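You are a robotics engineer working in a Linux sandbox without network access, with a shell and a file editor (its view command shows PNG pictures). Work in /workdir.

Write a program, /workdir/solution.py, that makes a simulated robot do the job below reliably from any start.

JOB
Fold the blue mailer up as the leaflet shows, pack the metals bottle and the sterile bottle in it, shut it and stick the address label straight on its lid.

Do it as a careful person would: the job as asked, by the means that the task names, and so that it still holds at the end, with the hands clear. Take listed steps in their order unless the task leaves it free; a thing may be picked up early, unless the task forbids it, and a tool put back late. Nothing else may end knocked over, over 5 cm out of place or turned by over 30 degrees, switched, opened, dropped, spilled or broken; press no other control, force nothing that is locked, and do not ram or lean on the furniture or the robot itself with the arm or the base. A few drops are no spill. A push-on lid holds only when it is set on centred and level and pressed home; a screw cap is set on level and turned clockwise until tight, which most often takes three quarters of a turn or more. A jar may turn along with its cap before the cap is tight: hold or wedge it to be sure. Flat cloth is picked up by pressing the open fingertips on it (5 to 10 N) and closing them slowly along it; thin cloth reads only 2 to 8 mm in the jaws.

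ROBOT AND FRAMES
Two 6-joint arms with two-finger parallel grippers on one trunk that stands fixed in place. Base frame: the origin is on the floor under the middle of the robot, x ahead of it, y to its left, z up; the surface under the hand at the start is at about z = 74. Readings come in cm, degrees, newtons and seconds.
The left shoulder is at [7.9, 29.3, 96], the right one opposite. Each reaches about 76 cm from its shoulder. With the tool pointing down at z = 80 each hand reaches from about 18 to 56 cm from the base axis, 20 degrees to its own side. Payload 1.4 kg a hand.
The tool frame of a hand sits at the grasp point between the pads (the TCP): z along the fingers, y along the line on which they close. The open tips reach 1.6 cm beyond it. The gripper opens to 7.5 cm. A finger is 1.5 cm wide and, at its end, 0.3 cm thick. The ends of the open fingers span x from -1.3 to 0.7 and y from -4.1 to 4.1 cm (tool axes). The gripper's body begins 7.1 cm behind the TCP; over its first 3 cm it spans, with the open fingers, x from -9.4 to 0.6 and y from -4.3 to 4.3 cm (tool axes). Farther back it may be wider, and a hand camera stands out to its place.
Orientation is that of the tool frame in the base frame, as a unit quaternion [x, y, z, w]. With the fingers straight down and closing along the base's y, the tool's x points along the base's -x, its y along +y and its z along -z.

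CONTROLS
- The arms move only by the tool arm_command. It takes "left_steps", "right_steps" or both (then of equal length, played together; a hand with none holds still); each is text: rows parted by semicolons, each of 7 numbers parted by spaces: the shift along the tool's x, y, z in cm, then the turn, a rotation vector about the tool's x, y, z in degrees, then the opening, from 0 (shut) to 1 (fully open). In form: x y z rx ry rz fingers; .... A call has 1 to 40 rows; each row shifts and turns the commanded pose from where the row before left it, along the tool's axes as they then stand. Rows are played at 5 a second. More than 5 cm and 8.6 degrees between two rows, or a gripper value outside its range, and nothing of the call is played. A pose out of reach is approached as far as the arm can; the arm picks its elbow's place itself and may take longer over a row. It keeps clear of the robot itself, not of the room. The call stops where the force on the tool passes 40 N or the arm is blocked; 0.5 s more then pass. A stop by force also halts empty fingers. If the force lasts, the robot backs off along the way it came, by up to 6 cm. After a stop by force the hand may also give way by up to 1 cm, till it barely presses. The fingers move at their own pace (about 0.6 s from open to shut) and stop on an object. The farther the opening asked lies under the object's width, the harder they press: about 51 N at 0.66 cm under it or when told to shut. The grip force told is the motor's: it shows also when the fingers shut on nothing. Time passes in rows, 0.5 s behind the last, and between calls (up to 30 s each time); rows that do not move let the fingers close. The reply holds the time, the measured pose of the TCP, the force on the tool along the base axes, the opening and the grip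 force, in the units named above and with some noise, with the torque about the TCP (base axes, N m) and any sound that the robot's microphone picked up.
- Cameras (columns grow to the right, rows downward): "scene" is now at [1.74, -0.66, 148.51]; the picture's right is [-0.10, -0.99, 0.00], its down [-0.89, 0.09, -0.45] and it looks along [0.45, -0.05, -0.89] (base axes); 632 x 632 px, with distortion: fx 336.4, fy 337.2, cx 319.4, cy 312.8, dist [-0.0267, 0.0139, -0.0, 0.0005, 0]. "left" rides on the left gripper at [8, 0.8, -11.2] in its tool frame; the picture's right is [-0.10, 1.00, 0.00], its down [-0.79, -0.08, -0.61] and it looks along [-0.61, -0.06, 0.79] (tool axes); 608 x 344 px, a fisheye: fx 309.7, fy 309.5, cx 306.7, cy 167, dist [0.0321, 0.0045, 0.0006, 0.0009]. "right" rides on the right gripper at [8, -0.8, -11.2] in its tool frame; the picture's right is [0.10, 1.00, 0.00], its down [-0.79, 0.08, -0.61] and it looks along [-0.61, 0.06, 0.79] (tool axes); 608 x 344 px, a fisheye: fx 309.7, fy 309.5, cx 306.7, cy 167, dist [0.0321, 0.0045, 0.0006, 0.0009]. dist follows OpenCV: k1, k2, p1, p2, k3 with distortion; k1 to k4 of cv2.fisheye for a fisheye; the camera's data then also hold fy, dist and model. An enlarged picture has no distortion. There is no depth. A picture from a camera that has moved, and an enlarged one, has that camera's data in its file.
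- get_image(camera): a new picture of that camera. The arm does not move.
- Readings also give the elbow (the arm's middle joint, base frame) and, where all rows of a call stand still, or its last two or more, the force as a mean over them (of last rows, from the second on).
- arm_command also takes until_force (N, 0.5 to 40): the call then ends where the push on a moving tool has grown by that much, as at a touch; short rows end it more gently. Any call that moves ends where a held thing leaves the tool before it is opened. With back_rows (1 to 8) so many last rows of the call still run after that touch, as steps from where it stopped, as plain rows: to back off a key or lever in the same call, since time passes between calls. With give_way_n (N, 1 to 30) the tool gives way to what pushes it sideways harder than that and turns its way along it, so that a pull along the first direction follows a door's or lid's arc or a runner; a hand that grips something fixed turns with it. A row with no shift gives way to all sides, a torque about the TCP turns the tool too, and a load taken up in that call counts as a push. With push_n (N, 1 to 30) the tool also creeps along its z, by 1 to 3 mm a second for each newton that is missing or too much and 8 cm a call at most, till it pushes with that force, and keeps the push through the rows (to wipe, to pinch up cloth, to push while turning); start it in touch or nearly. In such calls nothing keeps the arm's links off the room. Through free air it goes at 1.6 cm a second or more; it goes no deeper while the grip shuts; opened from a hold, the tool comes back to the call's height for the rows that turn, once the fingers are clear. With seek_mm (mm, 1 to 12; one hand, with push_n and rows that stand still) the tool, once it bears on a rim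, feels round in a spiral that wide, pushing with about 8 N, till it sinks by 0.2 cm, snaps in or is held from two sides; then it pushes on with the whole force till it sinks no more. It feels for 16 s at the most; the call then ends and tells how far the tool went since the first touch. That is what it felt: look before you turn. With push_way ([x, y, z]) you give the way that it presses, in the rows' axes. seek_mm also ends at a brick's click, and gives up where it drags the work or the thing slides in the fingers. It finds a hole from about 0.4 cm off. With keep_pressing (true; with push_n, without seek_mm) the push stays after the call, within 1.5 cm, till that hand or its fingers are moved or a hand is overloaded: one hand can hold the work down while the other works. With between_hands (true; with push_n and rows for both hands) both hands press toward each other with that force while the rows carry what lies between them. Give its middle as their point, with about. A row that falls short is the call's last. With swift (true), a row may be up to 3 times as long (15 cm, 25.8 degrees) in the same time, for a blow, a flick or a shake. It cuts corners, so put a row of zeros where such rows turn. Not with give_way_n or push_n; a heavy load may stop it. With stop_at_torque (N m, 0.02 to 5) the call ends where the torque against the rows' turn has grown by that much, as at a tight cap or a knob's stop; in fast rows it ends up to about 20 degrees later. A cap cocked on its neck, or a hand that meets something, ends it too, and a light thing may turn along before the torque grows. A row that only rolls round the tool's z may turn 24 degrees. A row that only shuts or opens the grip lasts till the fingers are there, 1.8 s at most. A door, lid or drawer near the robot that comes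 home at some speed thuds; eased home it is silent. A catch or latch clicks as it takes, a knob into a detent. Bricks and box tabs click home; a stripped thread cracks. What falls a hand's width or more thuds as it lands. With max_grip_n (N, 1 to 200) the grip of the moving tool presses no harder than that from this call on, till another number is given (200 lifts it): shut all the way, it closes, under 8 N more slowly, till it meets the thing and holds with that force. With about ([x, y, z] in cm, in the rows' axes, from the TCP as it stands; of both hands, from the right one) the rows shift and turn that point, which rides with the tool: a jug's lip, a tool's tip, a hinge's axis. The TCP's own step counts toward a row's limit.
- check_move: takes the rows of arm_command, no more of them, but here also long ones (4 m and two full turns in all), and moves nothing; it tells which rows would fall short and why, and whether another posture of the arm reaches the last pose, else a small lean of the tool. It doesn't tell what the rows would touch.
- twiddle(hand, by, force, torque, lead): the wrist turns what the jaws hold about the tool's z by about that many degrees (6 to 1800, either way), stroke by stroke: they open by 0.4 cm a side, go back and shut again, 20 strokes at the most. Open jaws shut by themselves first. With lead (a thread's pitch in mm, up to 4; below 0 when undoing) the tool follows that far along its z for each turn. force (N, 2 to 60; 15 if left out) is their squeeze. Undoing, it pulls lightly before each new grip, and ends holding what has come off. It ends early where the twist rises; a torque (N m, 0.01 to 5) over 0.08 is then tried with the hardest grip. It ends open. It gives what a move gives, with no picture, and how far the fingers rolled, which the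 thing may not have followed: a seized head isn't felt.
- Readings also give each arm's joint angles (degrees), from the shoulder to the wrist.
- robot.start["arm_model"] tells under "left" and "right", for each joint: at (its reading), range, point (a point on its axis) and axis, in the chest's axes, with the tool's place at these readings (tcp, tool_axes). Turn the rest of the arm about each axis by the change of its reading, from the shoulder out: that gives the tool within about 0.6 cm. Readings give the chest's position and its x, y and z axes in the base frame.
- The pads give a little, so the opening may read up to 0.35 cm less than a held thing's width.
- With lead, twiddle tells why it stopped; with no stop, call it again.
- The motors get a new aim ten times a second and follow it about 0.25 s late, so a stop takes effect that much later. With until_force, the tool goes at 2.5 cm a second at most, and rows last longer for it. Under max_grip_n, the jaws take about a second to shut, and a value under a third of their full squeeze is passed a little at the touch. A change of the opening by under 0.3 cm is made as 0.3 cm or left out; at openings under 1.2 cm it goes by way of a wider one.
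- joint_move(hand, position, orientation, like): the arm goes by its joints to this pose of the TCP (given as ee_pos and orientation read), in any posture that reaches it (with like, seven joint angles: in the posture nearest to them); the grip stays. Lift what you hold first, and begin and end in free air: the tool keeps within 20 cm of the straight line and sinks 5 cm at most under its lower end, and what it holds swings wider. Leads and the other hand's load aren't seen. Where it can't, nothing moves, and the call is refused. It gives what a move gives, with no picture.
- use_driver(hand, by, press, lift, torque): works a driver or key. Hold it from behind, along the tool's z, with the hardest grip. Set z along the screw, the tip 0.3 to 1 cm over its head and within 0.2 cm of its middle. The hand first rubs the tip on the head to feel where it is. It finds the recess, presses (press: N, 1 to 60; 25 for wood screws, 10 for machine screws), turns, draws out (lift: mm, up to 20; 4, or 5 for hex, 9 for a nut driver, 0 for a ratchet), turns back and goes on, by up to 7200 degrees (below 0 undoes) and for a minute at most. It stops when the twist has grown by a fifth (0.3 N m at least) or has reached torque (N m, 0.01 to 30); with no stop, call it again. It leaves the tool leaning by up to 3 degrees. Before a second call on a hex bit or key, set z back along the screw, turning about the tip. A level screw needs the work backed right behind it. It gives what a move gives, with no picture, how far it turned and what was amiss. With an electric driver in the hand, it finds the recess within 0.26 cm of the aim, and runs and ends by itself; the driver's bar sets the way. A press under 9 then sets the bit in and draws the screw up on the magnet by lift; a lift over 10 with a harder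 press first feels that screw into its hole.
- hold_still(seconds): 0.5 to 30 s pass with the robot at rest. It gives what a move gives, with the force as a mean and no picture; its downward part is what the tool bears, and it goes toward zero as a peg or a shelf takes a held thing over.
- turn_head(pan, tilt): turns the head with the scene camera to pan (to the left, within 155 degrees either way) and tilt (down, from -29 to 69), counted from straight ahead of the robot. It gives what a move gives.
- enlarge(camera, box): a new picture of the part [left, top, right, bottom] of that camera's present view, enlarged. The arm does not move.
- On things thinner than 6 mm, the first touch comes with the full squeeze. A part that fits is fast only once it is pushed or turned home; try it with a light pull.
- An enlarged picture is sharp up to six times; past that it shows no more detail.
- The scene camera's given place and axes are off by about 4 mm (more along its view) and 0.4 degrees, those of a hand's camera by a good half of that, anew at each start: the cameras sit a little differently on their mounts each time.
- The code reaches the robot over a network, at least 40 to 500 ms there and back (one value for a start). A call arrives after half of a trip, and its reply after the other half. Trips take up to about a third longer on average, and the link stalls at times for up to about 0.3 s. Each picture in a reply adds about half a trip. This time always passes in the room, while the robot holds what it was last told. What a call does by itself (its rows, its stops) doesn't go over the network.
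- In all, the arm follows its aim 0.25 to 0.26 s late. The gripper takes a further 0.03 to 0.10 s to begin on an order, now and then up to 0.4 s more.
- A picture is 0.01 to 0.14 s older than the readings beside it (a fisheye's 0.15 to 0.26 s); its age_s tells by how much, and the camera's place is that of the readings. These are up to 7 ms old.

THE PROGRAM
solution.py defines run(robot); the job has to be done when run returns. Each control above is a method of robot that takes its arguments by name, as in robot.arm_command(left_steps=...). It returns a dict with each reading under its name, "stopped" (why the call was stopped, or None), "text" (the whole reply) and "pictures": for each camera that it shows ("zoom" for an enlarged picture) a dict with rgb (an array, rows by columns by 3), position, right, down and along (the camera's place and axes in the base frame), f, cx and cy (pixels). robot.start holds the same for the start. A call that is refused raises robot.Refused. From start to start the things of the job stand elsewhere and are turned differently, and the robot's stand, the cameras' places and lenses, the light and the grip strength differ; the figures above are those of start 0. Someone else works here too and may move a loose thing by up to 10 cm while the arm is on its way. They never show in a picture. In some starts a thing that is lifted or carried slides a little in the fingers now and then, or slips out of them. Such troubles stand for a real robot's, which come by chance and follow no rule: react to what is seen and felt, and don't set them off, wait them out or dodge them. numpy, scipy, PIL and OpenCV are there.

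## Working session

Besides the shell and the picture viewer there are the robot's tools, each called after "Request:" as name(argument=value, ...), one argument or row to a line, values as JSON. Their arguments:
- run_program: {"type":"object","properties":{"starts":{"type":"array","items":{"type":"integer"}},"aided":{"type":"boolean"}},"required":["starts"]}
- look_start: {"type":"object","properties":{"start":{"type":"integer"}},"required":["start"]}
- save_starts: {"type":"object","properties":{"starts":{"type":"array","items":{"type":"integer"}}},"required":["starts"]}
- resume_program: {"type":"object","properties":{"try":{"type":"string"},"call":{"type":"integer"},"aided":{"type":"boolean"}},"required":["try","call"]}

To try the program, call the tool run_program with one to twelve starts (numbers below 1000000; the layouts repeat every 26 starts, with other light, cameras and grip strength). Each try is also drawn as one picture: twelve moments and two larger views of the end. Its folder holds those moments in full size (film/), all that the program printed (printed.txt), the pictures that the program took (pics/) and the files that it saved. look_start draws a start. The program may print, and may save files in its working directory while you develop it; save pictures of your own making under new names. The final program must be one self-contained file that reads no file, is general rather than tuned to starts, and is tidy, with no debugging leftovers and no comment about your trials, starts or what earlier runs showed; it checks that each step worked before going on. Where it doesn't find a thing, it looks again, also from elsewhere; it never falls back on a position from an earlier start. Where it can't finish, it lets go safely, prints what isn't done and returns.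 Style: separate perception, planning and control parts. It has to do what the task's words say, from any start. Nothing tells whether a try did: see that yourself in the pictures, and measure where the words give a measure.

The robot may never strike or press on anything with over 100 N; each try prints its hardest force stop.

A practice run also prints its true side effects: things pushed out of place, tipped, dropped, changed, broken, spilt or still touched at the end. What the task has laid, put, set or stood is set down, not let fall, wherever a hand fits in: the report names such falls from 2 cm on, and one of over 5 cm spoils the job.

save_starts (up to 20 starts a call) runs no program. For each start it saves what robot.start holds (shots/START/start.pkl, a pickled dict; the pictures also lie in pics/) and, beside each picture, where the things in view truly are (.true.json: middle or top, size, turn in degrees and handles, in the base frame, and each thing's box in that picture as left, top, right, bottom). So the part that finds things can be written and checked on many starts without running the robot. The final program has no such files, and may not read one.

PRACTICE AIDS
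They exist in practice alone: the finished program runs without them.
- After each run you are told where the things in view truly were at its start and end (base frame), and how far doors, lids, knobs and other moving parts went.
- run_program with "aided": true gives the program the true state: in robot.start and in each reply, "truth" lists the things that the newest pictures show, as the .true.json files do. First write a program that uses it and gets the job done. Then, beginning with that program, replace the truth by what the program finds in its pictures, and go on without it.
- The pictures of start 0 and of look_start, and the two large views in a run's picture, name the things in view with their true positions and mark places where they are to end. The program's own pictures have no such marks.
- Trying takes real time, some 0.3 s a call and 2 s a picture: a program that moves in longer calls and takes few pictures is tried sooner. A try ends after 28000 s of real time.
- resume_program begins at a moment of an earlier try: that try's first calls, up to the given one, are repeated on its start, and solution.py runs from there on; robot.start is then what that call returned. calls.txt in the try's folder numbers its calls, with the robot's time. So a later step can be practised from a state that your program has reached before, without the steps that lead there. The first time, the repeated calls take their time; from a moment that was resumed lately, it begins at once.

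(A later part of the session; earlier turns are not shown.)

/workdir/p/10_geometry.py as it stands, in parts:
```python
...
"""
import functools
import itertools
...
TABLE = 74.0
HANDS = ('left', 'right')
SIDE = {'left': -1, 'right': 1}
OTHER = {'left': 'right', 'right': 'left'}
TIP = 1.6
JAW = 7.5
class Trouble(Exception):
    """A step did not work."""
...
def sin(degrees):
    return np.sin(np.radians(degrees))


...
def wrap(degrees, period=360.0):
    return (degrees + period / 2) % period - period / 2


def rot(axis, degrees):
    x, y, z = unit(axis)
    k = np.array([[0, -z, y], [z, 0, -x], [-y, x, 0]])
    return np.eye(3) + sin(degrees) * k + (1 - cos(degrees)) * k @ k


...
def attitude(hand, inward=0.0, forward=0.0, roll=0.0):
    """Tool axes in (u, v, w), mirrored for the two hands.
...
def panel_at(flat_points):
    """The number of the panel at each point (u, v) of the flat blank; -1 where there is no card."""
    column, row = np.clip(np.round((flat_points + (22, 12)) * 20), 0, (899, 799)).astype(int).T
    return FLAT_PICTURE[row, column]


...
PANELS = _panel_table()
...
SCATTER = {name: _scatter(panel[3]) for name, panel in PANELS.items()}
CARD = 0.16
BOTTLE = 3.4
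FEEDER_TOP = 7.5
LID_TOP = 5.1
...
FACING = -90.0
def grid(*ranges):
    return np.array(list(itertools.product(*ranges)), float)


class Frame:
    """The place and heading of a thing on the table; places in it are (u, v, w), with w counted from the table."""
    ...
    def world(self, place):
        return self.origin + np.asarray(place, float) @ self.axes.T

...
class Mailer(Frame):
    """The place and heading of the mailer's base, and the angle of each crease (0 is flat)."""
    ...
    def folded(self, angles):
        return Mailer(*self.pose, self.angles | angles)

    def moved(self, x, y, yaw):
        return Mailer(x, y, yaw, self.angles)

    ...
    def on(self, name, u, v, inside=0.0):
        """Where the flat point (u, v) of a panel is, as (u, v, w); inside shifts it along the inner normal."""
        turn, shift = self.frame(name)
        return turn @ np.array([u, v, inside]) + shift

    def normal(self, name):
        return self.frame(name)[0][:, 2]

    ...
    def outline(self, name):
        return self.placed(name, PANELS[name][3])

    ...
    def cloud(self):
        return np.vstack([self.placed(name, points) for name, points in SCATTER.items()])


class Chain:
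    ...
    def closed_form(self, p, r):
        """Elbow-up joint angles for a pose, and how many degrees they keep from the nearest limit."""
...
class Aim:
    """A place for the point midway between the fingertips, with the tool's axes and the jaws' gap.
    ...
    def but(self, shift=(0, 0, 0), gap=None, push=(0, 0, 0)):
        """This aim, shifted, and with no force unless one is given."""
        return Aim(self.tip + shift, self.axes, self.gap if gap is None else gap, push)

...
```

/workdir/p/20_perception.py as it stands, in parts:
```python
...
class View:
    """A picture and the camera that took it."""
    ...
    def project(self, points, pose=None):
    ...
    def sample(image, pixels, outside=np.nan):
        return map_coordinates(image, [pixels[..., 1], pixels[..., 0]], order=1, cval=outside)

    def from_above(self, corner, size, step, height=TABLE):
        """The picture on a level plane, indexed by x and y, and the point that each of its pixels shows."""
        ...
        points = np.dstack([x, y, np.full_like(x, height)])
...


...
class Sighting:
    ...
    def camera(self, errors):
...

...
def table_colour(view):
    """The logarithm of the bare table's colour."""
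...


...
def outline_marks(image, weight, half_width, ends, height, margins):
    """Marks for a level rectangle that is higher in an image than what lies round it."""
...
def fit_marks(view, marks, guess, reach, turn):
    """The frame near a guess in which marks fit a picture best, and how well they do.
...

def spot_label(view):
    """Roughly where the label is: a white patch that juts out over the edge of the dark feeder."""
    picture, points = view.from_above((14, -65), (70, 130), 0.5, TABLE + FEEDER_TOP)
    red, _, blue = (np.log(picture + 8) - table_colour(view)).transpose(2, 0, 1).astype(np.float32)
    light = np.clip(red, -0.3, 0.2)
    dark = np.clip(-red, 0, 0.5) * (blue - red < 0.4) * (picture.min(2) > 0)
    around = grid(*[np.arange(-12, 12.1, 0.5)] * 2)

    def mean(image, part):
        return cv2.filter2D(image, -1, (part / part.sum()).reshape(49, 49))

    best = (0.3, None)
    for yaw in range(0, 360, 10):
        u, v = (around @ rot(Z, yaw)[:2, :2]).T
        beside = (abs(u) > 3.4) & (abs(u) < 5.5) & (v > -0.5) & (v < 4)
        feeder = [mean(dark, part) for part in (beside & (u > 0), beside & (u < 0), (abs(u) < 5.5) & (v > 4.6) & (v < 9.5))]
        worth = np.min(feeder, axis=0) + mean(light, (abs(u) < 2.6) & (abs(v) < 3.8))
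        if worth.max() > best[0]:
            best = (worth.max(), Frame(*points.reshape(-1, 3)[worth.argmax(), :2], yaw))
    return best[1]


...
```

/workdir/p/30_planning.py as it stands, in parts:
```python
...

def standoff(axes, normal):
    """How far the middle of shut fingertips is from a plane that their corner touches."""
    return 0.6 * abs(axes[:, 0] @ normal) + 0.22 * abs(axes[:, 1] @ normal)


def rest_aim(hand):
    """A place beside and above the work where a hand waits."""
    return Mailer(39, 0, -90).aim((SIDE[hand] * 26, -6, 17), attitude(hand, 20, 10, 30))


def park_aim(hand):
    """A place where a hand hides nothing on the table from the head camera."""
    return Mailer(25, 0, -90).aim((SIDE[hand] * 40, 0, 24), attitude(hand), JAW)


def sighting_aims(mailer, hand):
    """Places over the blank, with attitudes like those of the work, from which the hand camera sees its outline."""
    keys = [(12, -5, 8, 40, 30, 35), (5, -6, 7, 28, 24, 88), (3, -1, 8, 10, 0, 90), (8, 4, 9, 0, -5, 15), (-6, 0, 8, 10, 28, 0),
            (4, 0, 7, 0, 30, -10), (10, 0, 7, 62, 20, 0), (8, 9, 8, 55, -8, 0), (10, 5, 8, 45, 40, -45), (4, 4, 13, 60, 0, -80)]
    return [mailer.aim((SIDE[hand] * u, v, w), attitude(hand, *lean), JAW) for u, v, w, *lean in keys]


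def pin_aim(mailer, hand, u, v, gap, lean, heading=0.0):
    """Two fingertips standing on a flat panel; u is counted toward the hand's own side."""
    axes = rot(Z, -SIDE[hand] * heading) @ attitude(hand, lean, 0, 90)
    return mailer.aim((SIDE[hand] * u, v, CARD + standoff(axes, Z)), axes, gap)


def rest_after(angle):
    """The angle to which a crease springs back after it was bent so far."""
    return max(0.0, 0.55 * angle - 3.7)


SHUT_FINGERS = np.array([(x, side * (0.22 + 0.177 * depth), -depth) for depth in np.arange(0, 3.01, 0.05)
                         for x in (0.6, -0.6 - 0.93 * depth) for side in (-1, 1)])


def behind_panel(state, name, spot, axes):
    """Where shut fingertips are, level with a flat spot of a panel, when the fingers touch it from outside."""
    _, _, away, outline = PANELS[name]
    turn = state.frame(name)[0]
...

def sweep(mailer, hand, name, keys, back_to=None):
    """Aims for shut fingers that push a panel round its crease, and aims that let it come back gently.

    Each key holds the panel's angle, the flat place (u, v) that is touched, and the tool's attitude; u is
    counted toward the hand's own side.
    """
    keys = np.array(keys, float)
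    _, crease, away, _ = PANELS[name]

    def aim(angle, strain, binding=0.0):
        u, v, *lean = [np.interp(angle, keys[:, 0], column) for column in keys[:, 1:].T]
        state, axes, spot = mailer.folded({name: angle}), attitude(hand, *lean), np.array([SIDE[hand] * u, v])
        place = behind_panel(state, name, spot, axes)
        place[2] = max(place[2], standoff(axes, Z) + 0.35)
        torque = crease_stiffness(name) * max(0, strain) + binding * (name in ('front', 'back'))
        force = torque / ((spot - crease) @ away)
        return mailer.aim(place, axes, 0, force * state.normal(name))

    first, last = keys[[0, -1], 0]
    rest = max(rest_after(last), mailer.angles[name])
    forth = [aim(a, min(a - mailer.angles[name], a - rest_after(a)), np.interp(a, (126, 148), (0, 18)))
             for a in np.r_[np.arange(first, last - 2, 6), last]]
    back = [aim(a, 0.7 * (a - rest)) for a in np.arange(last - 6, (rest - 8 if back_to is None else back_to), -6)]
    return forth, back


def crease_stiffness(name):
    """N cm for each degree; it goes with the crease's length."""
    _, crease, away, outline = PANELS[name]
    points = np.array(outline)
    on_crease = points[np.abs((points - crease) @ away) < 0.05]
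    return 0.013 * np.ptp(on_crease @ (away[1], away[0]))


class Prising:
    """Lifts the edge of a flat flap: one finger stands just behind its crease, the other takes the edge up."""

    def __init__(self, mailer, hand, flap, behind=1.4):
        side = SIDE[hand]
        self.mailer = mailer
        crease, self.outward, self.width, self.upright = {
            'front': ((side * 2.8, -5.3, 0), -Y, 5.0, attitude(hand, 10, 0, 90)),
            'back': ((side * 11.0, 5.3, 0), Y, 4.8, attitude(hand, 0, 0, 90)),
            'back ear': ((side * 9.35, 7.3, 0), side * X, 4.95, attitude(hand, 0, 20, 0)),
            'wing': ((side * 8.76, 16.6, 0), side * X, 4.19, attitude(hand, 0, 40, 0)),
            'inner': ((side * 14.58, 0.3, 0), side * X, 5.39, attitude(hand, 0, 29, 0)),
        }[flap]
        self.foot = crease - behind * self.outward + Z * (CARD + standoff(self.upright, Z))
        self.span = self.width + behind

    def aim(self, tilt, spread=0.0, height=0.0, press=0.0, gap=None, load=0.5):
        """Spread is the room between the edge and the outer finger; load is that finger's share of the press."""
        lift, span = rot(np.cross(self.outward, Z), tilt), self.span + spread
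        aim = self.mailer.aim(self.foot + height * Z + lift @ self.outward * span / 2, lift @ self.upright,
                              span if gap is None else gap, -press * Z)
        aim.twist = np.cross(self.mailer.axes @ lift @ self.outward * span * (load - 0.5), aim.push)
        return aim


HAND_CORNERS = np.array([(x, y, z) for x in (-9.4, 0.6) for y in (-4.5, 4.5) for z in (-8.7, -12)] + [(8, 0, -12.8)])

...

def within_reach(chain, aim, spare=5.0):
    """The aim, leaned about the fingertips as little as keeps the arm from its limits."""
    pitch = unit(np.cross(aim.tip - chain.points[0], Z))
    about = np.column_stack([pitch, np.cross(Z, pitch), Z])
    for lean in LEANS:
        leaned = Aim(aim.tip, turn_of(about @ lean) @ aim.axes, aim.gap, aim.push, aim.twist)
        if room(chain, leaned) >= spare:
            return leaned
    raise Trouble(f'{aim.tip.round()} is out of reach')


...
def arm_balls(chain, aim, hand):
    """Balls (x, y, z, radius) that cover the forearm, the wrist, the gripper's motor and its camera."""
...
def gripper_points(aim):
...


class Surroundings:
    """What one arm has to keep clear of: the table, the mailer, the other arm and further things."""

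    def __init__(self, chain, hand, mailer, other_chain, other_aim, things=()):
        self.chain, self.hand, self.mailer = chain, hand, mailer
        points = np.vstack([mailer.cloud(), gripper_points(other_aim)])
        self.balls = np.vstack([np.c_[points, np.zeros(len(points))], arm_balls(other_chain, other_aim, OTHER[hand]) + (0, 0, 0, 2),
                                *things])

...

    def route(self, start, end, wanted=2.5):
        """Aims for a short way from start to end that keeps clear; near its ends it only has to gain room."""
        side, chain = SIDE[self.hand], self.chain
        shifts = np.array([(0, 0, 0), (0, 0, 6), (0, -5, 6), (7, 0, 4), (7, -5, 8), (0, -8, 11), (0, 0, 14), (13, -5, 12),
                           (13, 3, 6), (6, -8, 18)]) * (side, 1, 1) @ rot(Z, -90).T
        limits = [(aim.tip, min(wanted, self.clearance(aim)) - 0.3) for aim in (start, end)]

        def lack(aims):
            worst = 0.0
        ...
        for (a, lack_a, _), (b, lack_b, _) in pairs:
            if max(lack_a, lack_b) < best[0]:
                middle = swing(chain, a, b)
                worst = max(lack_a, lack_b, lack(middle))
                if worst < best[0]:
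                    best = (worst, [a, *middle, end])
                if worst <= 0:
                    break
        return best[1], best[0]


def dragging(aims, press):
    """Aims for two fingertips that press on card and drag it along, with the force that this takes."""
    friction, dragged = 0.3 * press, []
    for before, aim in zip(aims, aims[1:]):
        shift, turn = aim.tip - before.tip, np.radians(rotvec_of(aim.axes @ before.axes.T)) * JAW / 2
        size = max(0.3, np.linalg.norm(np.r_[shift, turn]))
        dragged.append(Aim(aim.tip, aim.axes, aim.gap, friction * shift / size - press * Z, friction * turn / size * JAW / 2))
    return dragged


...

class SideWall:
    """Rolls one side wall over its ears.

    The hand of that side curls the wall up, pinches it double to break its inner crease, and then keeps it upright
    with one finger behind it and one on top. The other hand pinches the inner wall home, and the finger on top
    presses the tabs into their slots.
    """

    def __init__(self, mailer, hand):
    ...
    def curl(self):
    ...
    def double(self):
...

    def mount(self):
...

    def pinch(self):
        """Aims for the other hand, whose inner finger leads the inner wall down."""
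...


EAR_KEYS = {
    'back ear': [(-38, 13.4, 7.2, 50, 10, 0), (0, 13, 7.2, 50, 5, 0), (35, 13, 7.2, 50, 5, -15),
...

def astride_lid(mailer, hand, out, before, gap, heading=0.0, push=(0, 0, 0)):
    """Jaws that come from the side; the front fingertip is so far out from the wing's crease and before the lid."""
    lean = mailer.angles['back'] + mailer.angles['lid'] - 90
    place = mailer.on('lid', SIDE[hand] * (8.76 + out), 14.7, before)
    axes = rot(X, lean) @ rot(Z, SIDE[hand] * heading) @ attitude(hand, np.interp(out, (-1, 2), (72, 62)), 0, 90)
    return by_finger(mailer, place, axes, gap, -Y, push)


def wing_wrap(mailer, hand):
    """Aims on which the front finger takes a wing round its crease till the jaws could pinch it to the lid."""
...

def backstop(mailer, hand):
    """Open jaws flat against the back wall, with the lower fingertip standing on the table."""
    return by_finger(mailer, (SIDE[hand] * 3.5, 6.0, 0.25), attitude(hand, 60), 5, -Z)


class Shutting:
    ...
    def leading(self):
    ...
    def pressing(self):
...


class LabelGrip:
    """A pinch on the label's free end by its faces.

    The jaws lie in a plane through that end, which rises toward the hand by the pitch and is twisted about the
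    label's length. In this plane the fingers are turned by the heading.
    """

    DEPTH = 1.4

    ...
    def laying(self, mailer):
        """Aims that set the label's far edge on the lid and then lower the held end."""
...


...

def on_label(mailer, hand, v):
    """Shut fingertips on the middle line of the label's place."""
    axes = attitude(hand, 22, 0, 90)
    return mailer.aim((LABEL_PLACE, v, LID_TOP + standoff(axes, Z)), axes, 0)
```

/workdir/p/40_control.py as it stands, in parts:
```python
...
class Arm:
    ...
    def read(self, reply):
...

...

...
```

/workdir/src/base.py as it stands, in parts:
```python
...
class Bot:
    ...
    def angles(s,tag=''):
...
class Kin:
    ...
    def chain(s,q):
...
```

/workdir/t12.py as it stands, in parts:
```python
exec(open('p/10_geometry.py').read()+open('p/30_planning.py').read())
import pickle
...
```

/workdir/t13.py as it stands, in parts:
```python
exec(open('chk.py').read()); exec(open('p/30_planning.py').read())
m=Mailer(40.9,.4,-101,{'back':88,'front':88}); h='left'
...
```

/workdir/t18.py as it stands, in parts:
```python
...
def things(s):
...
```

View /workdir/v/s.png

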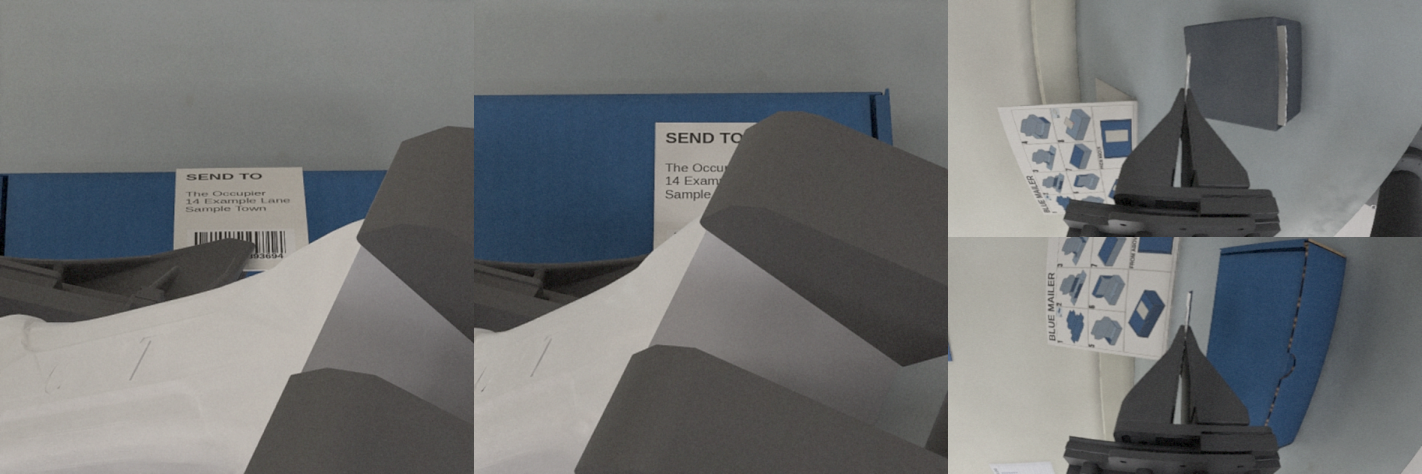

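```bash
cd /workdir; python3 - <<'E'
p=open('p/20_perception.py').read()
a=p.index("def spot_label(view):")
p=p[:a]+'''def spot_labels(view, edge):
    """Roughly where the label may be, likeliest first: white patches that jut out over the edge of a dark block."""
    picture, points = view.from_above((edge, -65), (60, 130), 0.5, TABLE + FEEDER_TOP)
    red, _, blue = (np.log(picture + 8) - table_colour(view)).transpose(2, 0, 1).astype(np.float32)
    light = np.clip(red, -0.3, 0.2)
    dark = np.clip(-red, 0, 0.5) * (blue - red < 0.4) * (picture.min(2) > 0)
    around = grid(*[np.arange(-12, 12.1, 0.5)] * 2)

    def mean(image, part):
        return cv2.filter2D(image, -1, (part / part.sum()).reshape(49, 49), borderType=cv2.BORDER_CONSTANT)

    def worth(yaw):
        u, v = (around @ rot(Z, yaw)[:2, :2]).T
        beside = (abs(u) > 3.4) & (abs(u) < 5.5) & (v > -0.5) & (v < 4)
        feeder = [mean(dark, part) for part in (beside & (u > 0), beside & (u < 0), (abs(u) < 5.5) & (v > 4.6) & (v < 9.5))]
        return np.min(feeder, axis=0) + mean(light, (abs(u) < 2.6) & (abs(v) < 3.8))

    yaws = np.arange(0, 360, 10)
    worths = np.array([worth(yaw) for yaw in yaws])
    while worths.max() > 0.25:
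        turn, *cell = np.unravel_index(worths.argmax(), worths.shape)
        yield Frame(*points[tuple(cell)][:2], yaws[turn])
        worths[:, np.linalg.norm(points - points[tuple(cell)], axis=2) < 8] = 0


def fit_label(view, guess, height, slope=0.0, reach=2.0, turn=20):
    """The frame of the label near a guess; None if the picture doesn't show it there.

    The label may slope down along its v; then its upper end is taken as hidden by the hand that holds it.
    """
    light = np.log(view.smooth[..., 0] + 8)
    marks = [(image, weight, places[places[:, 1] > (-1.5 if slope else -5)] @ rot(X, slope) + height * Z)
             for image, weight, places in outline_marks(light, 1, 2.8, (-4, 4), 0, (0.06, 0.15, 0.4))]
    frame, _ = fit_marks(view, marks, guess, reach, turn)
    inside, outside = (View.sample(light, view.project(frame.world(places)), 0) for _, _, places in marks[2:4])
    return frame if np.mean(inside - outside > 0.1) > 0.8 else None
'''
open('p/20_perception.py','w').write(p)

s=open('p/30_planning.py').read()
def cut(s,a,b=None): 
    i=s.index(a); j=len(s) if b is None else s.index(b,i); return s[i:j]
head=s[:s.index('def standoff')]
new=head+'''def standoff(axes, normal):
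    """How far the middle of shut fingertips is from a plane that their corner touches."""
    return 0.6 * abs(axes[:, 0] @ normal) + 0.22 * abs(axes[:, 1] @ normal)


def across(hand, inward, forward=28.0):
    """Tool axes with the jaws' faces parallel to the side creases, leaning back from the lid."""
    return rot(Y, SIDE[hand] * inward) @ attitude(hand, 0, forward)


def by_finger(frame, place, axes, gap, toward, push=(0, 0, 0)):
    """An aim that puts one of the two fingertips, the one that lies farther along toward, at a place."""
    spread = axes[:, 1] * np.sign(axes[:, 1] @ toward)
    return frame.aim(place - spread * gap / 2, axes, gap, push)


def shifted(frame, hand, aim, shifts):
    """The aim at some shifts (u, v, w), with u counted toward the hand's own side."""
    return [aim.but(frame.way(SIDE[hand] * u, v, w)) for u, v, w in shifts]


def rest_aim(hand, mailer):
    """A place beside and above the mailer where a hand waits."""
    return Frame(39, mailer.origin[1], FACING).aim((SIDE[hand] * 26, -6, 17), attitude(hand, 20, 10, 30))


def park_aim(hand, out=0.0):
    """A place where a hand hides nothing in the middle of the table from the head camera."""
    return Frame(25, 0, FACING).aim((SIDE[hand] * (40 + out), 0, 24 + out / 2), attitude(hand), JAW)


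def sighting_aims(blank, hand):
    """Places over the blank, with attitudes like those of the work, from which the hand camera sees its outline."""
    keys = [(12, -5, 8, 40, 30, 35), (5, -6, 7, 28, 24, 88), (3, -1, 8, 10, 0, 90), (8, 4, 9, 0, -5, 15), (-6, 0, 8, 10, 28, 0),
            (4, 0, 7, 0, 30, -10), (10, 0, 7, 62, 20, 0), (8, 9, 8, 55, -8, 0), (10, 5, 8, 45, 40, -45)]
    frame = Frame(max(38.5, blank.origin[0]), blank.origin[1], FACING)
    return [frame.aim((SIDE[hand] * u, v, w), attitude(hand, *lean), JAW) for u, v, w, *lean in keys]


# ---- Reach and room ----

HAND_CORNERS = np.array([(x, y, z) for x in (-9.4, 0.6) for y in (-4.5, 4.5) for z in (-8.7, -12)] + [(8, 0, -12.8)])
SPARE = 5.0


def room(chain, aim):
    """By how many degrees the arm keeps from its limits at an aim; under SPARE where the hand would meet the trunk."""
    corners = aim.tip + HAND_CORNERS @ aim.axes.T
    from_trunk = np.maximum(corners[:, 0] - 21, corners[:, 2] - 89).min()
    return min(SPARE + 4 * from_trunk, chain.closed_form(aim.tcp, aim.axes)[1])


'''+cut(s,'LEANS =','class Surroundings').replace('def within_reach(chain, aim, spare=5.0)','def within_reach(chain, aim)').replace('>= spare','>= SPARE')+'''def clearance(chain, hand, aim, balls):
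    """How far a hand and its forearm keep from some balls."""
    if not len(balls):
        return np.inf
    points, radii = balls[:, :3], balls[:, 3]
    x, y, z = ((points - aim.tip) @ aim.axes).T
    half_width = np.minimum(4.5, aim.gap / 2 + np.maximum(0.22 - 0.177 * z, -0.41 - 0.387 * z) + 4.5 * (z < -8.7))
    gripper = np.max([x - 0.6, (0.93 * z - 0.6 - x) * 0.73, -9.4 - x, abs(y) - half_width, z, -12 - z], 0)
    arm = arm_balls(chain, aim, hand)
    return min((gripper - radii).min(), (cdist(arm[:, :3], points) - radii - arm[:, 3:]).min())


def distance(points, balls):
    return (cdist(points, balls[:, :3]) - balls[:, 3]).min(initial=np.inf)


def bottle_balls(bottle):
    return bottle.balls(grid([0], (-1.8, 0, 1.8), [1.5]), 2.1)


def card_balls(mailer, above=0.0):
    points = mailer.cloud()
    points = points[points[:, 2] >= TABLE + above]
    return np.c_[points, np.zeros(len(points))]


class Bench:
    """The table's near edge, and what stands on the table besides the mailer."""

    def __init__(self):
        self.edge, self.leaflet, self.feeder, self.bottles = 20.0, np.zeros((0, 3)), None, {}

    def fixed(self):
        """Balls that cover the things which have to stay where they are."""
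        balls = [np.c_[self.leaflet + (1.2 + 0.3 * w, 0, w), np.full(len(self.leaflet), 1.2)] for w in (0, 4, 8, 12, 16, 20)]
        if self.feeder is not None:
            balls.append(self.feeder.balls(grid(np.linspace(-4.8, 4.8, 5), np.linspace(-0.2, 9, 5), (0, 3.2, 6.3)), 1.4))
        return np.vstack(balls)

    def loose(self, without=None):
        return np.vstack([np.zeros((0, 4))] + [bottle_balls(bottle) for name, bottle in self.bottles.items() if name != without])

    def balls(self, without=None):
        return np.vstack([self.fixed(), self.loose(without)])


class Surroundings:
    """What one arm has to keep clear of: the table, the other arm and some balls."""

    def __init__(self, chain, hand, other_chain, other_aim, balls):
        self.chain, self.hand = chain, hand
        gripper = gripper_points(other_aim)
        self.balls = np.vstack([balls, np.c_[gripper, np.zeros(len(gripper))],
                                arm_balls(other_chain, other_aim, OTHER[hand]) + (0, 0, 0, 2)])

    def clearance(self, aim):
        if room(self.chain, aim) < 0:
            return -5.0
        arm = arm_balls(self.chain, aim, self.hand)
        lowest = min((arm[:, 2] - arm[:, 3]).min(), gripper_points(aim)[:, 2].min())
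        return min(lowest - TABLE, clearance(self.chain, self.hand, aim, self.balls))

'''+cut(s,'    def route(self','def dragging')+'''def best_place(chains, mailer, bench, needs, from_edge=6.0):
    """Where the mailer is best moved to for a step, and what that costs; needs holds each hand's aims in that step."""
    card, fixed, loose = mailer.cloud()[::3], bench.fixed(), bench.loose()

    def shift_cost(shift):
        ahead = mailer.origin[0] + shift[0] - bench.edge
        return ((4 + 0.2 * np.linalg.norm(shift)) * shift.any() + 30 * max(0, from_edge - ahead) + 1.5 * max(0, 8 - ahead)
                + 10 * max(0, 1.5 - distance(card + shift, fixed)) + 3 * (distance(card + shift, loose) < 1.5))

    def cost(shift, total, limit):
        for hand, aims in needs.items():
            aims = [aim.but(shift) for aim in aims]
            total += max(0, 9 - min(room(chains[hand], aim) for aim in aims)) ** 2 / 10
            if total < limit:
                total += 6 * max(0, 2 - min(clearance(chains[hand], hand, aim, fixed) for aim in aims)) ** 1.5
        return total

    shifts = np.vstack([np.zeros(3), grid(np.arange(30, 50), np.arange(-14, 23, 2), [TABLE]) - mailer.origin])
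    least, best = np.inf, None
    for first, shift in sorted(((shift_cost(shift), shift) for shift in shifts), key=lambda pair: pair[0]):
        total = cost(shift, first, least) if first < least else first
        if total < least:
            least, best = total, shift
    return mailer.moved(*(mailer.origin + best)[:2], mailer.yaw), least


# ---- Sliding the mailer ----

MIDDLE = np.array([0, 4.0, 0])
PRESS_SPOTS = np.array([spot for spot in grid(np.arange(-18, 19, 3), np.arange(-8, 25, 3))
                        if (panel_at(spot + grid((-1.4, 0, 1.4), (-1.4, 0, 1.4))) >= 0).all()])


def dragging(aims, press):
    """Aims for fingertips that press on card and drag it along, with the force that this takes."""
    return [aim.but(push=0.3 * press * (aim.tip - before.tip) / max(0.3, np.linalg.norm(aim.tip - before.tip)) - press * Z)
            for before, aim in zip(aims, aims[1:])]


def straight_path(start, middle, turn):
    """Poses of the mailer on a straight slide that takes its middle to a point and turns it about that."""
    first = start.world(MIDDLE)
    count = int(max(np.linalg.norm(middle - first) / 2, abs(turn) / 8)) + 1
    return [start.moved(*(first + part * (middle - first) - rot(Z, start.yaw + part * turn) @ MIDDLE)[:2], start.yaw + part * turn)
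            for part in np.linspace(0, 1, count + 1)]


def turning_path(start, goal, bench):
    """Poses of the flat blank on a short way to a goal that keeps it on the table and clear of what stands there."""
    rim = np.c_[np.vstack([points[::4] for points in SCATTER.values()]), np.zeros(sum(len(p[::4]) for p in SCATTER.values()))]
    fixed, loose = bench.fixed(), bench.loose()
    fixed = fixed[fixed[:, 2] < TABLE + 1]
    end, turn = goal.world(MIDDLE), wrap(goal.yaw - start.yaw)
    turns = [turn] + [turn - np.copysign(360, turn)] * bool(abs(turn) > 110)
    paths = [straight_path(start, end, turn) for turn in turns]
    for turn, via, share in itertools.product(turns, grid(range(34, 55, 4), range(-6, 23, 4), [TABLE]), (0, 0.5, 1)):
        first = straight_path(start, via, share * turn)
        paths.append(first + straight_path(first[-1], end, (1 - share) * turn)[1:])

    def cost(path):
        cards = [pose.world(rim) for pose in path]
        return len(path) + 3 * (distance(np.vstack(cards[::2]), loose) < 1.5) + sum(
            3 * max(0, 1.5 - distance(card, fixed)) + 2 * max(0, bench.edge + 10 - pose.world(MIDDLE)[0])
            for pose, card in zip(path, cards))

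    least, best = np.inf, None
    for path in sorted(paths, key=len):
        total = cost(path) if len(path) < least else np.inf
        if total < least:
            least, best = total, path
    return best


def turning_stroke(chains, path, bench):
    """Aims with which a fingertip of each hand, pressed on the flat blank, takes it farthest along a path."""
    places = np.array([pose.world(np.c_[PRESS_SPOTS, np.full(len(PRESS_SPOTS), CARD + 0.35)]) for pose in path])
    axes, fixed = {hand: rot(Z, FACING) @ attitude(hand, 22, 15, 60) for hand in HANDS}, bench.fixed()

    def steps(hand, tips):
        def fits(aim):
            return (aim.tip[0] > bench.edge + 1.5 and room(chains[hand], aim) > 8
                    and clearance(chains[hand], hand, aim, fixed) > 1)
        return len(list(itertools.takewhile(fits, (Aim(tip, axes[hand], 0) for tip in tips))))

    left, right = (np.array([steps(hand, tips) for tips in places.transpose(1, 0, 2)]) for hand in HANDS)
    abreast = np.cumprod(places[:, :, None, 1] - places[:, None, :, 1] > 12, axis=0).sum(0)
    span = cdist(PRESS_SPOTS, PRESS_SPOTS)
    counts = np.minimum(np.minimum(left[:, None], right), abreast) * (span > 17)
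    pair = np.unravel_index((counts - abs(span - 24) / 20).argmax(), counts.shape)
    if counts[pair] < 2:
        raise Trouble('the hands cannot get at the blank to turn it')
    return {hand: [Aim(tip, axes[hand], 0) for tip in places[:counts[pair], spot]] for hand, spot in zip(HANDS, pair)}


PIN_APPROACH = [(0, -3, 10), (0, -0.5, 4), (0, 0, 1)]


def base_pin(mailer, hand, out=4.6, gap=5.5):
    """Two fingertips standing on the base, clear of raised walls; on the lid if that is shut."""
    axes = across(hand, 0)
    height = LID_TOP if mailer.angles['lid'] > 75 else CARD
    return mailer.aim((SIDE[hand] * out, -0.8, height + standoff(axes, Z)), axes, gap)


def flat_pin(u, v, gap, lean, heading=0.0):
    """Gives the function that stands two fingertips on a flat panel; u is counted toward the hand's own side."""
    def pin(mailer, hand):
        axes = rot(Z, -SIDE[hand] * heading) @ attitude(hand, lean, 0, 90)
        return mailer.aim((SIDE[hand] * u, v, CARD + standoff(axes, Z)), axes, gap)
    return pin


# ---- Folding ----

'''+cut(s,'def rest_after','def sweep').rstrip()+'\n\n\n'+cut(s,'def crease_stiffness','class Prising')+'''@dataclasses.dataclass
class Fold:
    """How shut fingers push a panel round its crease while the other hand, at its pin, holds the mailer down.

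    Each key holds the panel's angle, the flat place (u, v) that is touched, and the tool's attitude. Before and after
    are shifts from the first and the last aim. Each u is counted toward the pushing hand's own side.
    """

    panel: str
    keys: list
    before: list
    after: list
    pin: object = base_pin
    force: float = 24
    lead: int = 3
    speed: float = 1.2

    def name(self, hand):
        return self.panel if self.panel in PANELS else f'{hand} {self.panel}'

    def in_reach(self, chain, mailer, hand):
        """This fold, with the least change of each key's attitude that keeps the arm from its limits."""
        changes = sorted(itertools.product((0, -8, 8, -16), range(-15, 31, 5), (0, -15, 15)),
                         key=lambda change: np.linalg.norm(np.multiply(change, (1, 1, 0.6))))
        name, keys = self.name(hand), []
        for angle, u, v, *lean in self.keys:
            place = mailer.folded({name: angle}).on(name, SIDE[hand] * u, v, -0.6)
            change = max(changes, key=lambda c: min(8, room(chain, mailer.aim(place, attitude(hand, *np.add(lean, c))))))
            keys.append((angle, u, v, *np.add(lean, change)))
        return dataclasses.replace(self, keys=keys)

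    def aims(self, mailer, hand):
        """Aims that lead to the panel, push it round, let it come back gently, and lead away."""
        name, keys = self.name(hand), np.array(self.keys, float)
        _, crease, away, _ = PANELS[name]
        now, last = mailer.angles[name], keys[-1, 0]

        def aim(angle, strain, binding=0.0):
            u, v, *lean = [np.interp(angle, keys[:, 0], column) for column in keys[:, 1:].T]
            state, axes, spot = mailer.folded({name: angle}), attitude(hand, *lean), np.array([SIDE[hand] * u, v])
            place = behind_panel(state, name, spot, axes)
            place[2] = max(place[2], standoff(axes, Z) + 0.35)
            torque = crease_stiffness(name) * max(0, strain) + binding * (name in ('front', 'back'))
            return mailer.aim(place, axes, 0, torque / ((spot - crease) @ away) * state.normal(name))

        rest = max(rest_after(last), now)
        forth = [aim(a, min(a - now, a - rest_after(a)), np.interp(a, (126, 148), (0, 18)))
                 for a in np.r_[np.arange(min(keys[0, 0], now - 3), last - 2, 6), last]]
        back = [aim(a, 0.7 * (a - rest)) for a in np.arange(last - 6, min(rest - 8, last - 7), -6)]
        return shifted(mailer, hand, forth[0], self.before), forth, back, shifted(mailer, hand, back[-1], self.after)

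    def needs(self, mailer, hand):
        before, forth, _, after = self.aims(mailer, hand)
        return {hand: [before[-1], *forth[::5], forth[-1], after[-1]], OTHER[hand]: [self.pin(mailer, OTHER[hand])]}


BACK_UP = Fold('back', [(8, 11.3, 16, 55, 15, 0), (30, 10, 15.5, 55, 10, 0), (50, 8, 14.5, 55, 0, 0), (80, 7, 12, 58, -10, 0),
                        (108, 6.5, 10.5, 55, -10, 0)],
               [(4, 0, 8), (4, 0, 0)], [(2, 1, -0.5), (10, 1, 0)], flat_pin(1, -2.3, 4.5, 38, 20), 20, 2, 1)
FRONT_OVER = Fold('front', [(8, 5.5, -10.1, 20, 25, 90), (45, 5.5, -9.6, 25, 25, 90), (72, 5.5, -9.35, 30, 24, 88),
                            (96, 5.5, -8.9, 32, 20, 85), (130, 5.5, -9.0, 35, 10, 80), (168, 5.5, -9.2, 35, 0, 75)],
                  [(0, -1.8, 9), (0, -1.8, 1), (0, -1.8, 0)], [(0, -1.5, 0), (3, -1.5, 8)], flat_pin(3, 2.2, 4, 35), 20, 2, 0.8)
BACK_OVER = Fold('back', [(44, 7.5, 14.5, 55, 0, 0), (80, 6.5, 13, 58, -10, 0), (110, 6.5, 11.5, 55, -10, 0),
                          (134, 6.5, 9.6, 50, -10, 0), (154, 6.5, 9.2, 45, -10, 0)],
                 [(8, 0, 8), (8, 0, 0)], [(2, 1, 0), (11, 1, 3)], flat_pin(16.2, 0, 7.5, 38), 30, 2, 1)
BACK_EAR = Fold('back ear', [(-38, 13.4, 7.2, 50, 10, 0), (0, 13, 7.2, 50, 5, 0), (35, 13, 7.2, 50, 5, -15),
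                             (70, 13, 7.2, 50, 20, -30), (105, 13, 7.2, 50, 40, -45), (146, 13, 7.2, 42, 50, -60)],
                [(7, 0, 10), (4, 0, 2)], [(3, 0, 2), (8, 0, 9)])
FRONT_EAR = Fold('front ear', [(-50, 13, -7.4, 20, 25, 50), (0, 13, -7.4, 25, 30, 45), (35, 13, -7.4, 32, 32, 45),
                               (70, 13, -7.4, 40, 30, 35), (105, 13, -7.4, 45, 22, 40), (146, 13, -7.4, 50, 10, 55)],
                 [(7, 0, 10), (4, 0, 2)], [(3, 0, 2), (8, 0, 9)])
TUCK = Fold('tuck', [(-30, 3.5, 23.7, 55, -10, 0), (40, 3.5, 23.7, 55, -10, 0), (80, 3.5, 23.5, 52, -5, 0), (110, 3.5, 23.2, 48, 5, 0)],
            [(4, 2, 5), (0, 0, 0)], [(4, 1, 5)], lead=4)


class Prising:
    """Lifts the edge of a flat flap: one finger stands just behind its crease, the other takes the edge up."""

    def __init__(self, mailer, hand, flap):
        side = SIDE[hand]
        self.mailer, self.hand = mailer, hand
        crease, self.outward, self.width, self.upright, behind, squeeze, self.press, self.grip = {
            'front': ((side * 2.8, -5.3, 0), -Y, 5.0, attitude(hand, 10, 0, 90), 1.4, 0.5, 26, 16),
            'back': ((side * 11.0, 5.3, 0), Y, 4.8, attitude(hand, 0, 0, 90), 1.4, 0.5, 24, 14),
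            'back ear': ((side * 9.35, 7.3, 0), side * X, 4.95, attitude(hand, 0, 20, 0), 1.2, 0.7, 20, 12),
            'inner': ((side * 14.58, 0.3, 0), side * X, 5.39, attitude(hand, 0, 29, 0), 1.2, 0.9, 20, 12),
        }[flap]
        self.foot = crease - behind * self.outward + Z * (CARD + standoff(self.upright, Z))
        self.span, self.shut = self.width + behind, self.width - squeeze

'''+cut(s,'    def aim(self, tilt, spread','HAND_CORNERS').rstrip()+'''

    def needs(self, top):
        return {self.hand: [self.aim(-1, 0.6), self.aim(top / 2), self.aim(top)]}


'''+cut(s,'class SideWall','EAR_KEYS').rstrip()+'''

    def needs(self):
        own = shifted(self.mailer, self.hand, self.curl()[0], [(2, 0, 0)]) + self.curl()[::5] + self.double()[:3] + self.mount()[-1:]
        return {self.hand: own, OTHER[self.hand]: [base_pin(self.mailer, OTHER[self.hand]), *self.pinch()[::2]]}


'''+cut(s,'def astride_lid','def backstop')+'''def lid_flap_needs(mailer, hand):
    """The aims for the two wings, and for the tuck flap if this hand folds it."""
    needs = {each: [astride_lid(mailer, each, 8, 3, 6), *wing_wrap(mailer, each)[::5]] for each in HANDS}
    return needs | {hand: needs[hand] + TUCK.needs(mailer, hand)[hand]}


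'''+cut(s,'def backstop','class LabelGrip').rstrip()+'''

    def needs(self):
        other = OTHER[self.hand]
        stop = backstop(self.mailer, other)
        return {self.hand: self.leading()[::5] + self.pressing()[-1:], other: [stop, *shifted(self.mailer, other, stop, [(5, 2, 2)])]}


# ---- Bottles and label ----

def bottle_grip(bottle, hand, lean, end=0.0, askew=0.0, tilt=0.0):
    """Open jaws about a lying bottle, leaning toward one of its ends; they may be askew and tilted across it."""
    axes = rot(Z, end + askew) @ rot(Y, tilt) @ attitude(hand, 0, lean)
    return bottle.aim(np.array([0, -0.7, 2.1 + 2.5 * abs(sin(tilt))]) + TIP * axes[:, 2], axes, 7.0)


class Carry:
    """How a hand takes a bottle to a goal: the grip, and the bottle's places on the way as shifts from the goal."""

    HOVER = 7.0

    def __init__(self, hand, grip, goal, way):
        self.hand, self.grip, self.goal, self.way = hand, grip, goal, way

    def taking(self, bottle):
        aim = bottle_grip(bottle, self.hand, *self.grip)
        return [aim.but(self.HOVER * Z - 2 * aim.axes[:, 2]), aim.but(3.5 * Z), aim]

    def setting(self):
        lean, end, _, tilt = self.grip
        aim = bottle_grip(self.goal, self.hand, lean, end).but(2.5 * abs(sin(tilt)) * Z, gap=0)
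        return [aim.but(shift) for shift in self.way]


def plan_carry(chain, hand, bottle, goals, leans, balls):
    """The plainest grip with which a bottle can be taken to the first possible of some goals; None if there is none.

    Each goal is a frame for the bottle with the shifts that lead to it.
    """
    grips = sorted(itertools.product(leans, (0, 180), (0, -15, 15, -30, 30), (0, -12, 12, -24, 24)),
                   key=lambda grip: abs(grip[0] - leans[0]) / 3 + abs(grip[2]) + 2 * abs(grip[3]))

    def fits(aims, least):
        return all(room(chain, aim) > 8 and clearance(chain, hand, aim, balls) > least for aim in aims)

    for grip in grips:
        if fits(Carry(hand, grip, None, None).taking(bottle), 0.6):
            for goal, way in goals:
                carry = Carry(hand, grip, goal, way)
                if fits(carry.setting(), 0.2):
                    return carry
    return None


def spots_aside(hand, bottle, bench, others, card):
    """Goals for a bottle that are out of the way of some points of card, the best first."""
    spots = grid(np.arange(max(33, bench.edge + 7), 56, 3), -SIDE[hand] * np.arange(40, 53, 4), [TABLE])
    spots = [spot for spot in spots if distance([spot], others) > 7 and cdist([spot], card).min() > 7]
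    spots.sort(key=lambda spot: abs(spot[0] - 44) / 2 - abs(spot[1]) + 0.1 * np.linalg.norm(spot - bottle.origin))
    return [(Frame(*spot[:2], yaw), [4.3 * Z, 0.8 * Z, 0 * Z]) for spot in spots[:6] for yaw in (-90, 90, -60, 120, -120, 60)]


def spots_inside(mailer, hand, u):
    """Goals for a bottle in the mailer, either way round; the way leads over the side wall, before the lid's wing."""
    side = SIDE[hand]
    way = [(side * 20 - u, -4, 4.3), (side * 15 - u, -3.8, 6.6), (0, -3.4, 6.6), (0, -0.9, 6.2), (0, 0, 2), (0, 0, CARD)]
    return [(Frame(*mailer.world((u, 0.4, 0))[:2], mailer.yaw + turn), [mailer.way(*shift) for shift in way]) for turn in (0, 180)]


PACKING_LEANS = (40, 34)
SLOT = 2.9


def packing_needs(mailer, hand):
    return [aim for u in (-SLOT, SLOT)
            for aim in Carry(hand, (PACKING_LEANS[0], 0, 0, 0), *spots_inside(mailer, hand, u)[0]).setting()[2::3]]


'''+cut(s,'class LabelGrip','FEEDER_TOP = 7.5')+cut(s,'def on_label')
new=new.replace("return best[1], best[0]","return best[1], best[0]")
open('p/30_planning.py','w').write(new)
g=open('p/10_geometry.py').read(); g=g.replace('import functools','import dataclasses\nimport functools'); open('p/10_geometry.py','w').write(g)
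E
python3 -c "exec(open('/workdir/off.py').read())" ; sed -n '/^class LabelGrip/,$p' p/30_planning.py | head -5; python3 - <<'E'
import os; os.chdir('/workdir')
exec(open('t18.py').read().split("if __name__")[0])
for h in HANDS:
  for y in (-6,0,6,12):
    m=Mailer(40,y,-90); print(h,y,end=' ')
    for hd in (-40,-30,-20,-10,0,10,20,30,40):
        ok=[p for p in range(10,50,3) if min(room(CH[h],a) for a in LabelGrip(hd,p).laying(m)[::2])>=7]; print('%d:%s'%(hd,ok[0] if ok else '-'),end=' ')
    print()
E
```

```text
class LabelGrip:
    """A pinch on the label's free end by its faces.

    The jaws lie in a plane through that end, which rises toward the hand by the pitch and is twisted about the
    label's length. In this plane the fingers are turned by the heading.
left -6 -40:28 -30:22 -20:16 -10:13 0:- 10:- 20:- 30:- 40:- 
left 0 -40:34 -30:28 -20:- -10:- 0:- 10:- 20:- 30:- 40:- 
left 6 -40:37 -30:34 -20:31 -10:- 0:- 10:- 20:- 30:- 40:- 
left 12 -40:37 -30:37 -20:34 -10:31 0:- 10:- 20:- 30:- 40:- 
right -6 -40:25 -30:10 -20:10 -10:10 0:13 10:19 20:25 30:31 40:37 
right 0 -40:- -30:13 -20:10 -10:10 0:10 10:13 20:19 30:25 40:31 
right 6 -40:- -30:- -20:10 -10:10 0:10 10:10 20:13 30:19 40:25 
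right 12 -40:- -30:- -20:- -10:10 0:10 10:10 20:10 30:13 40:22 
```

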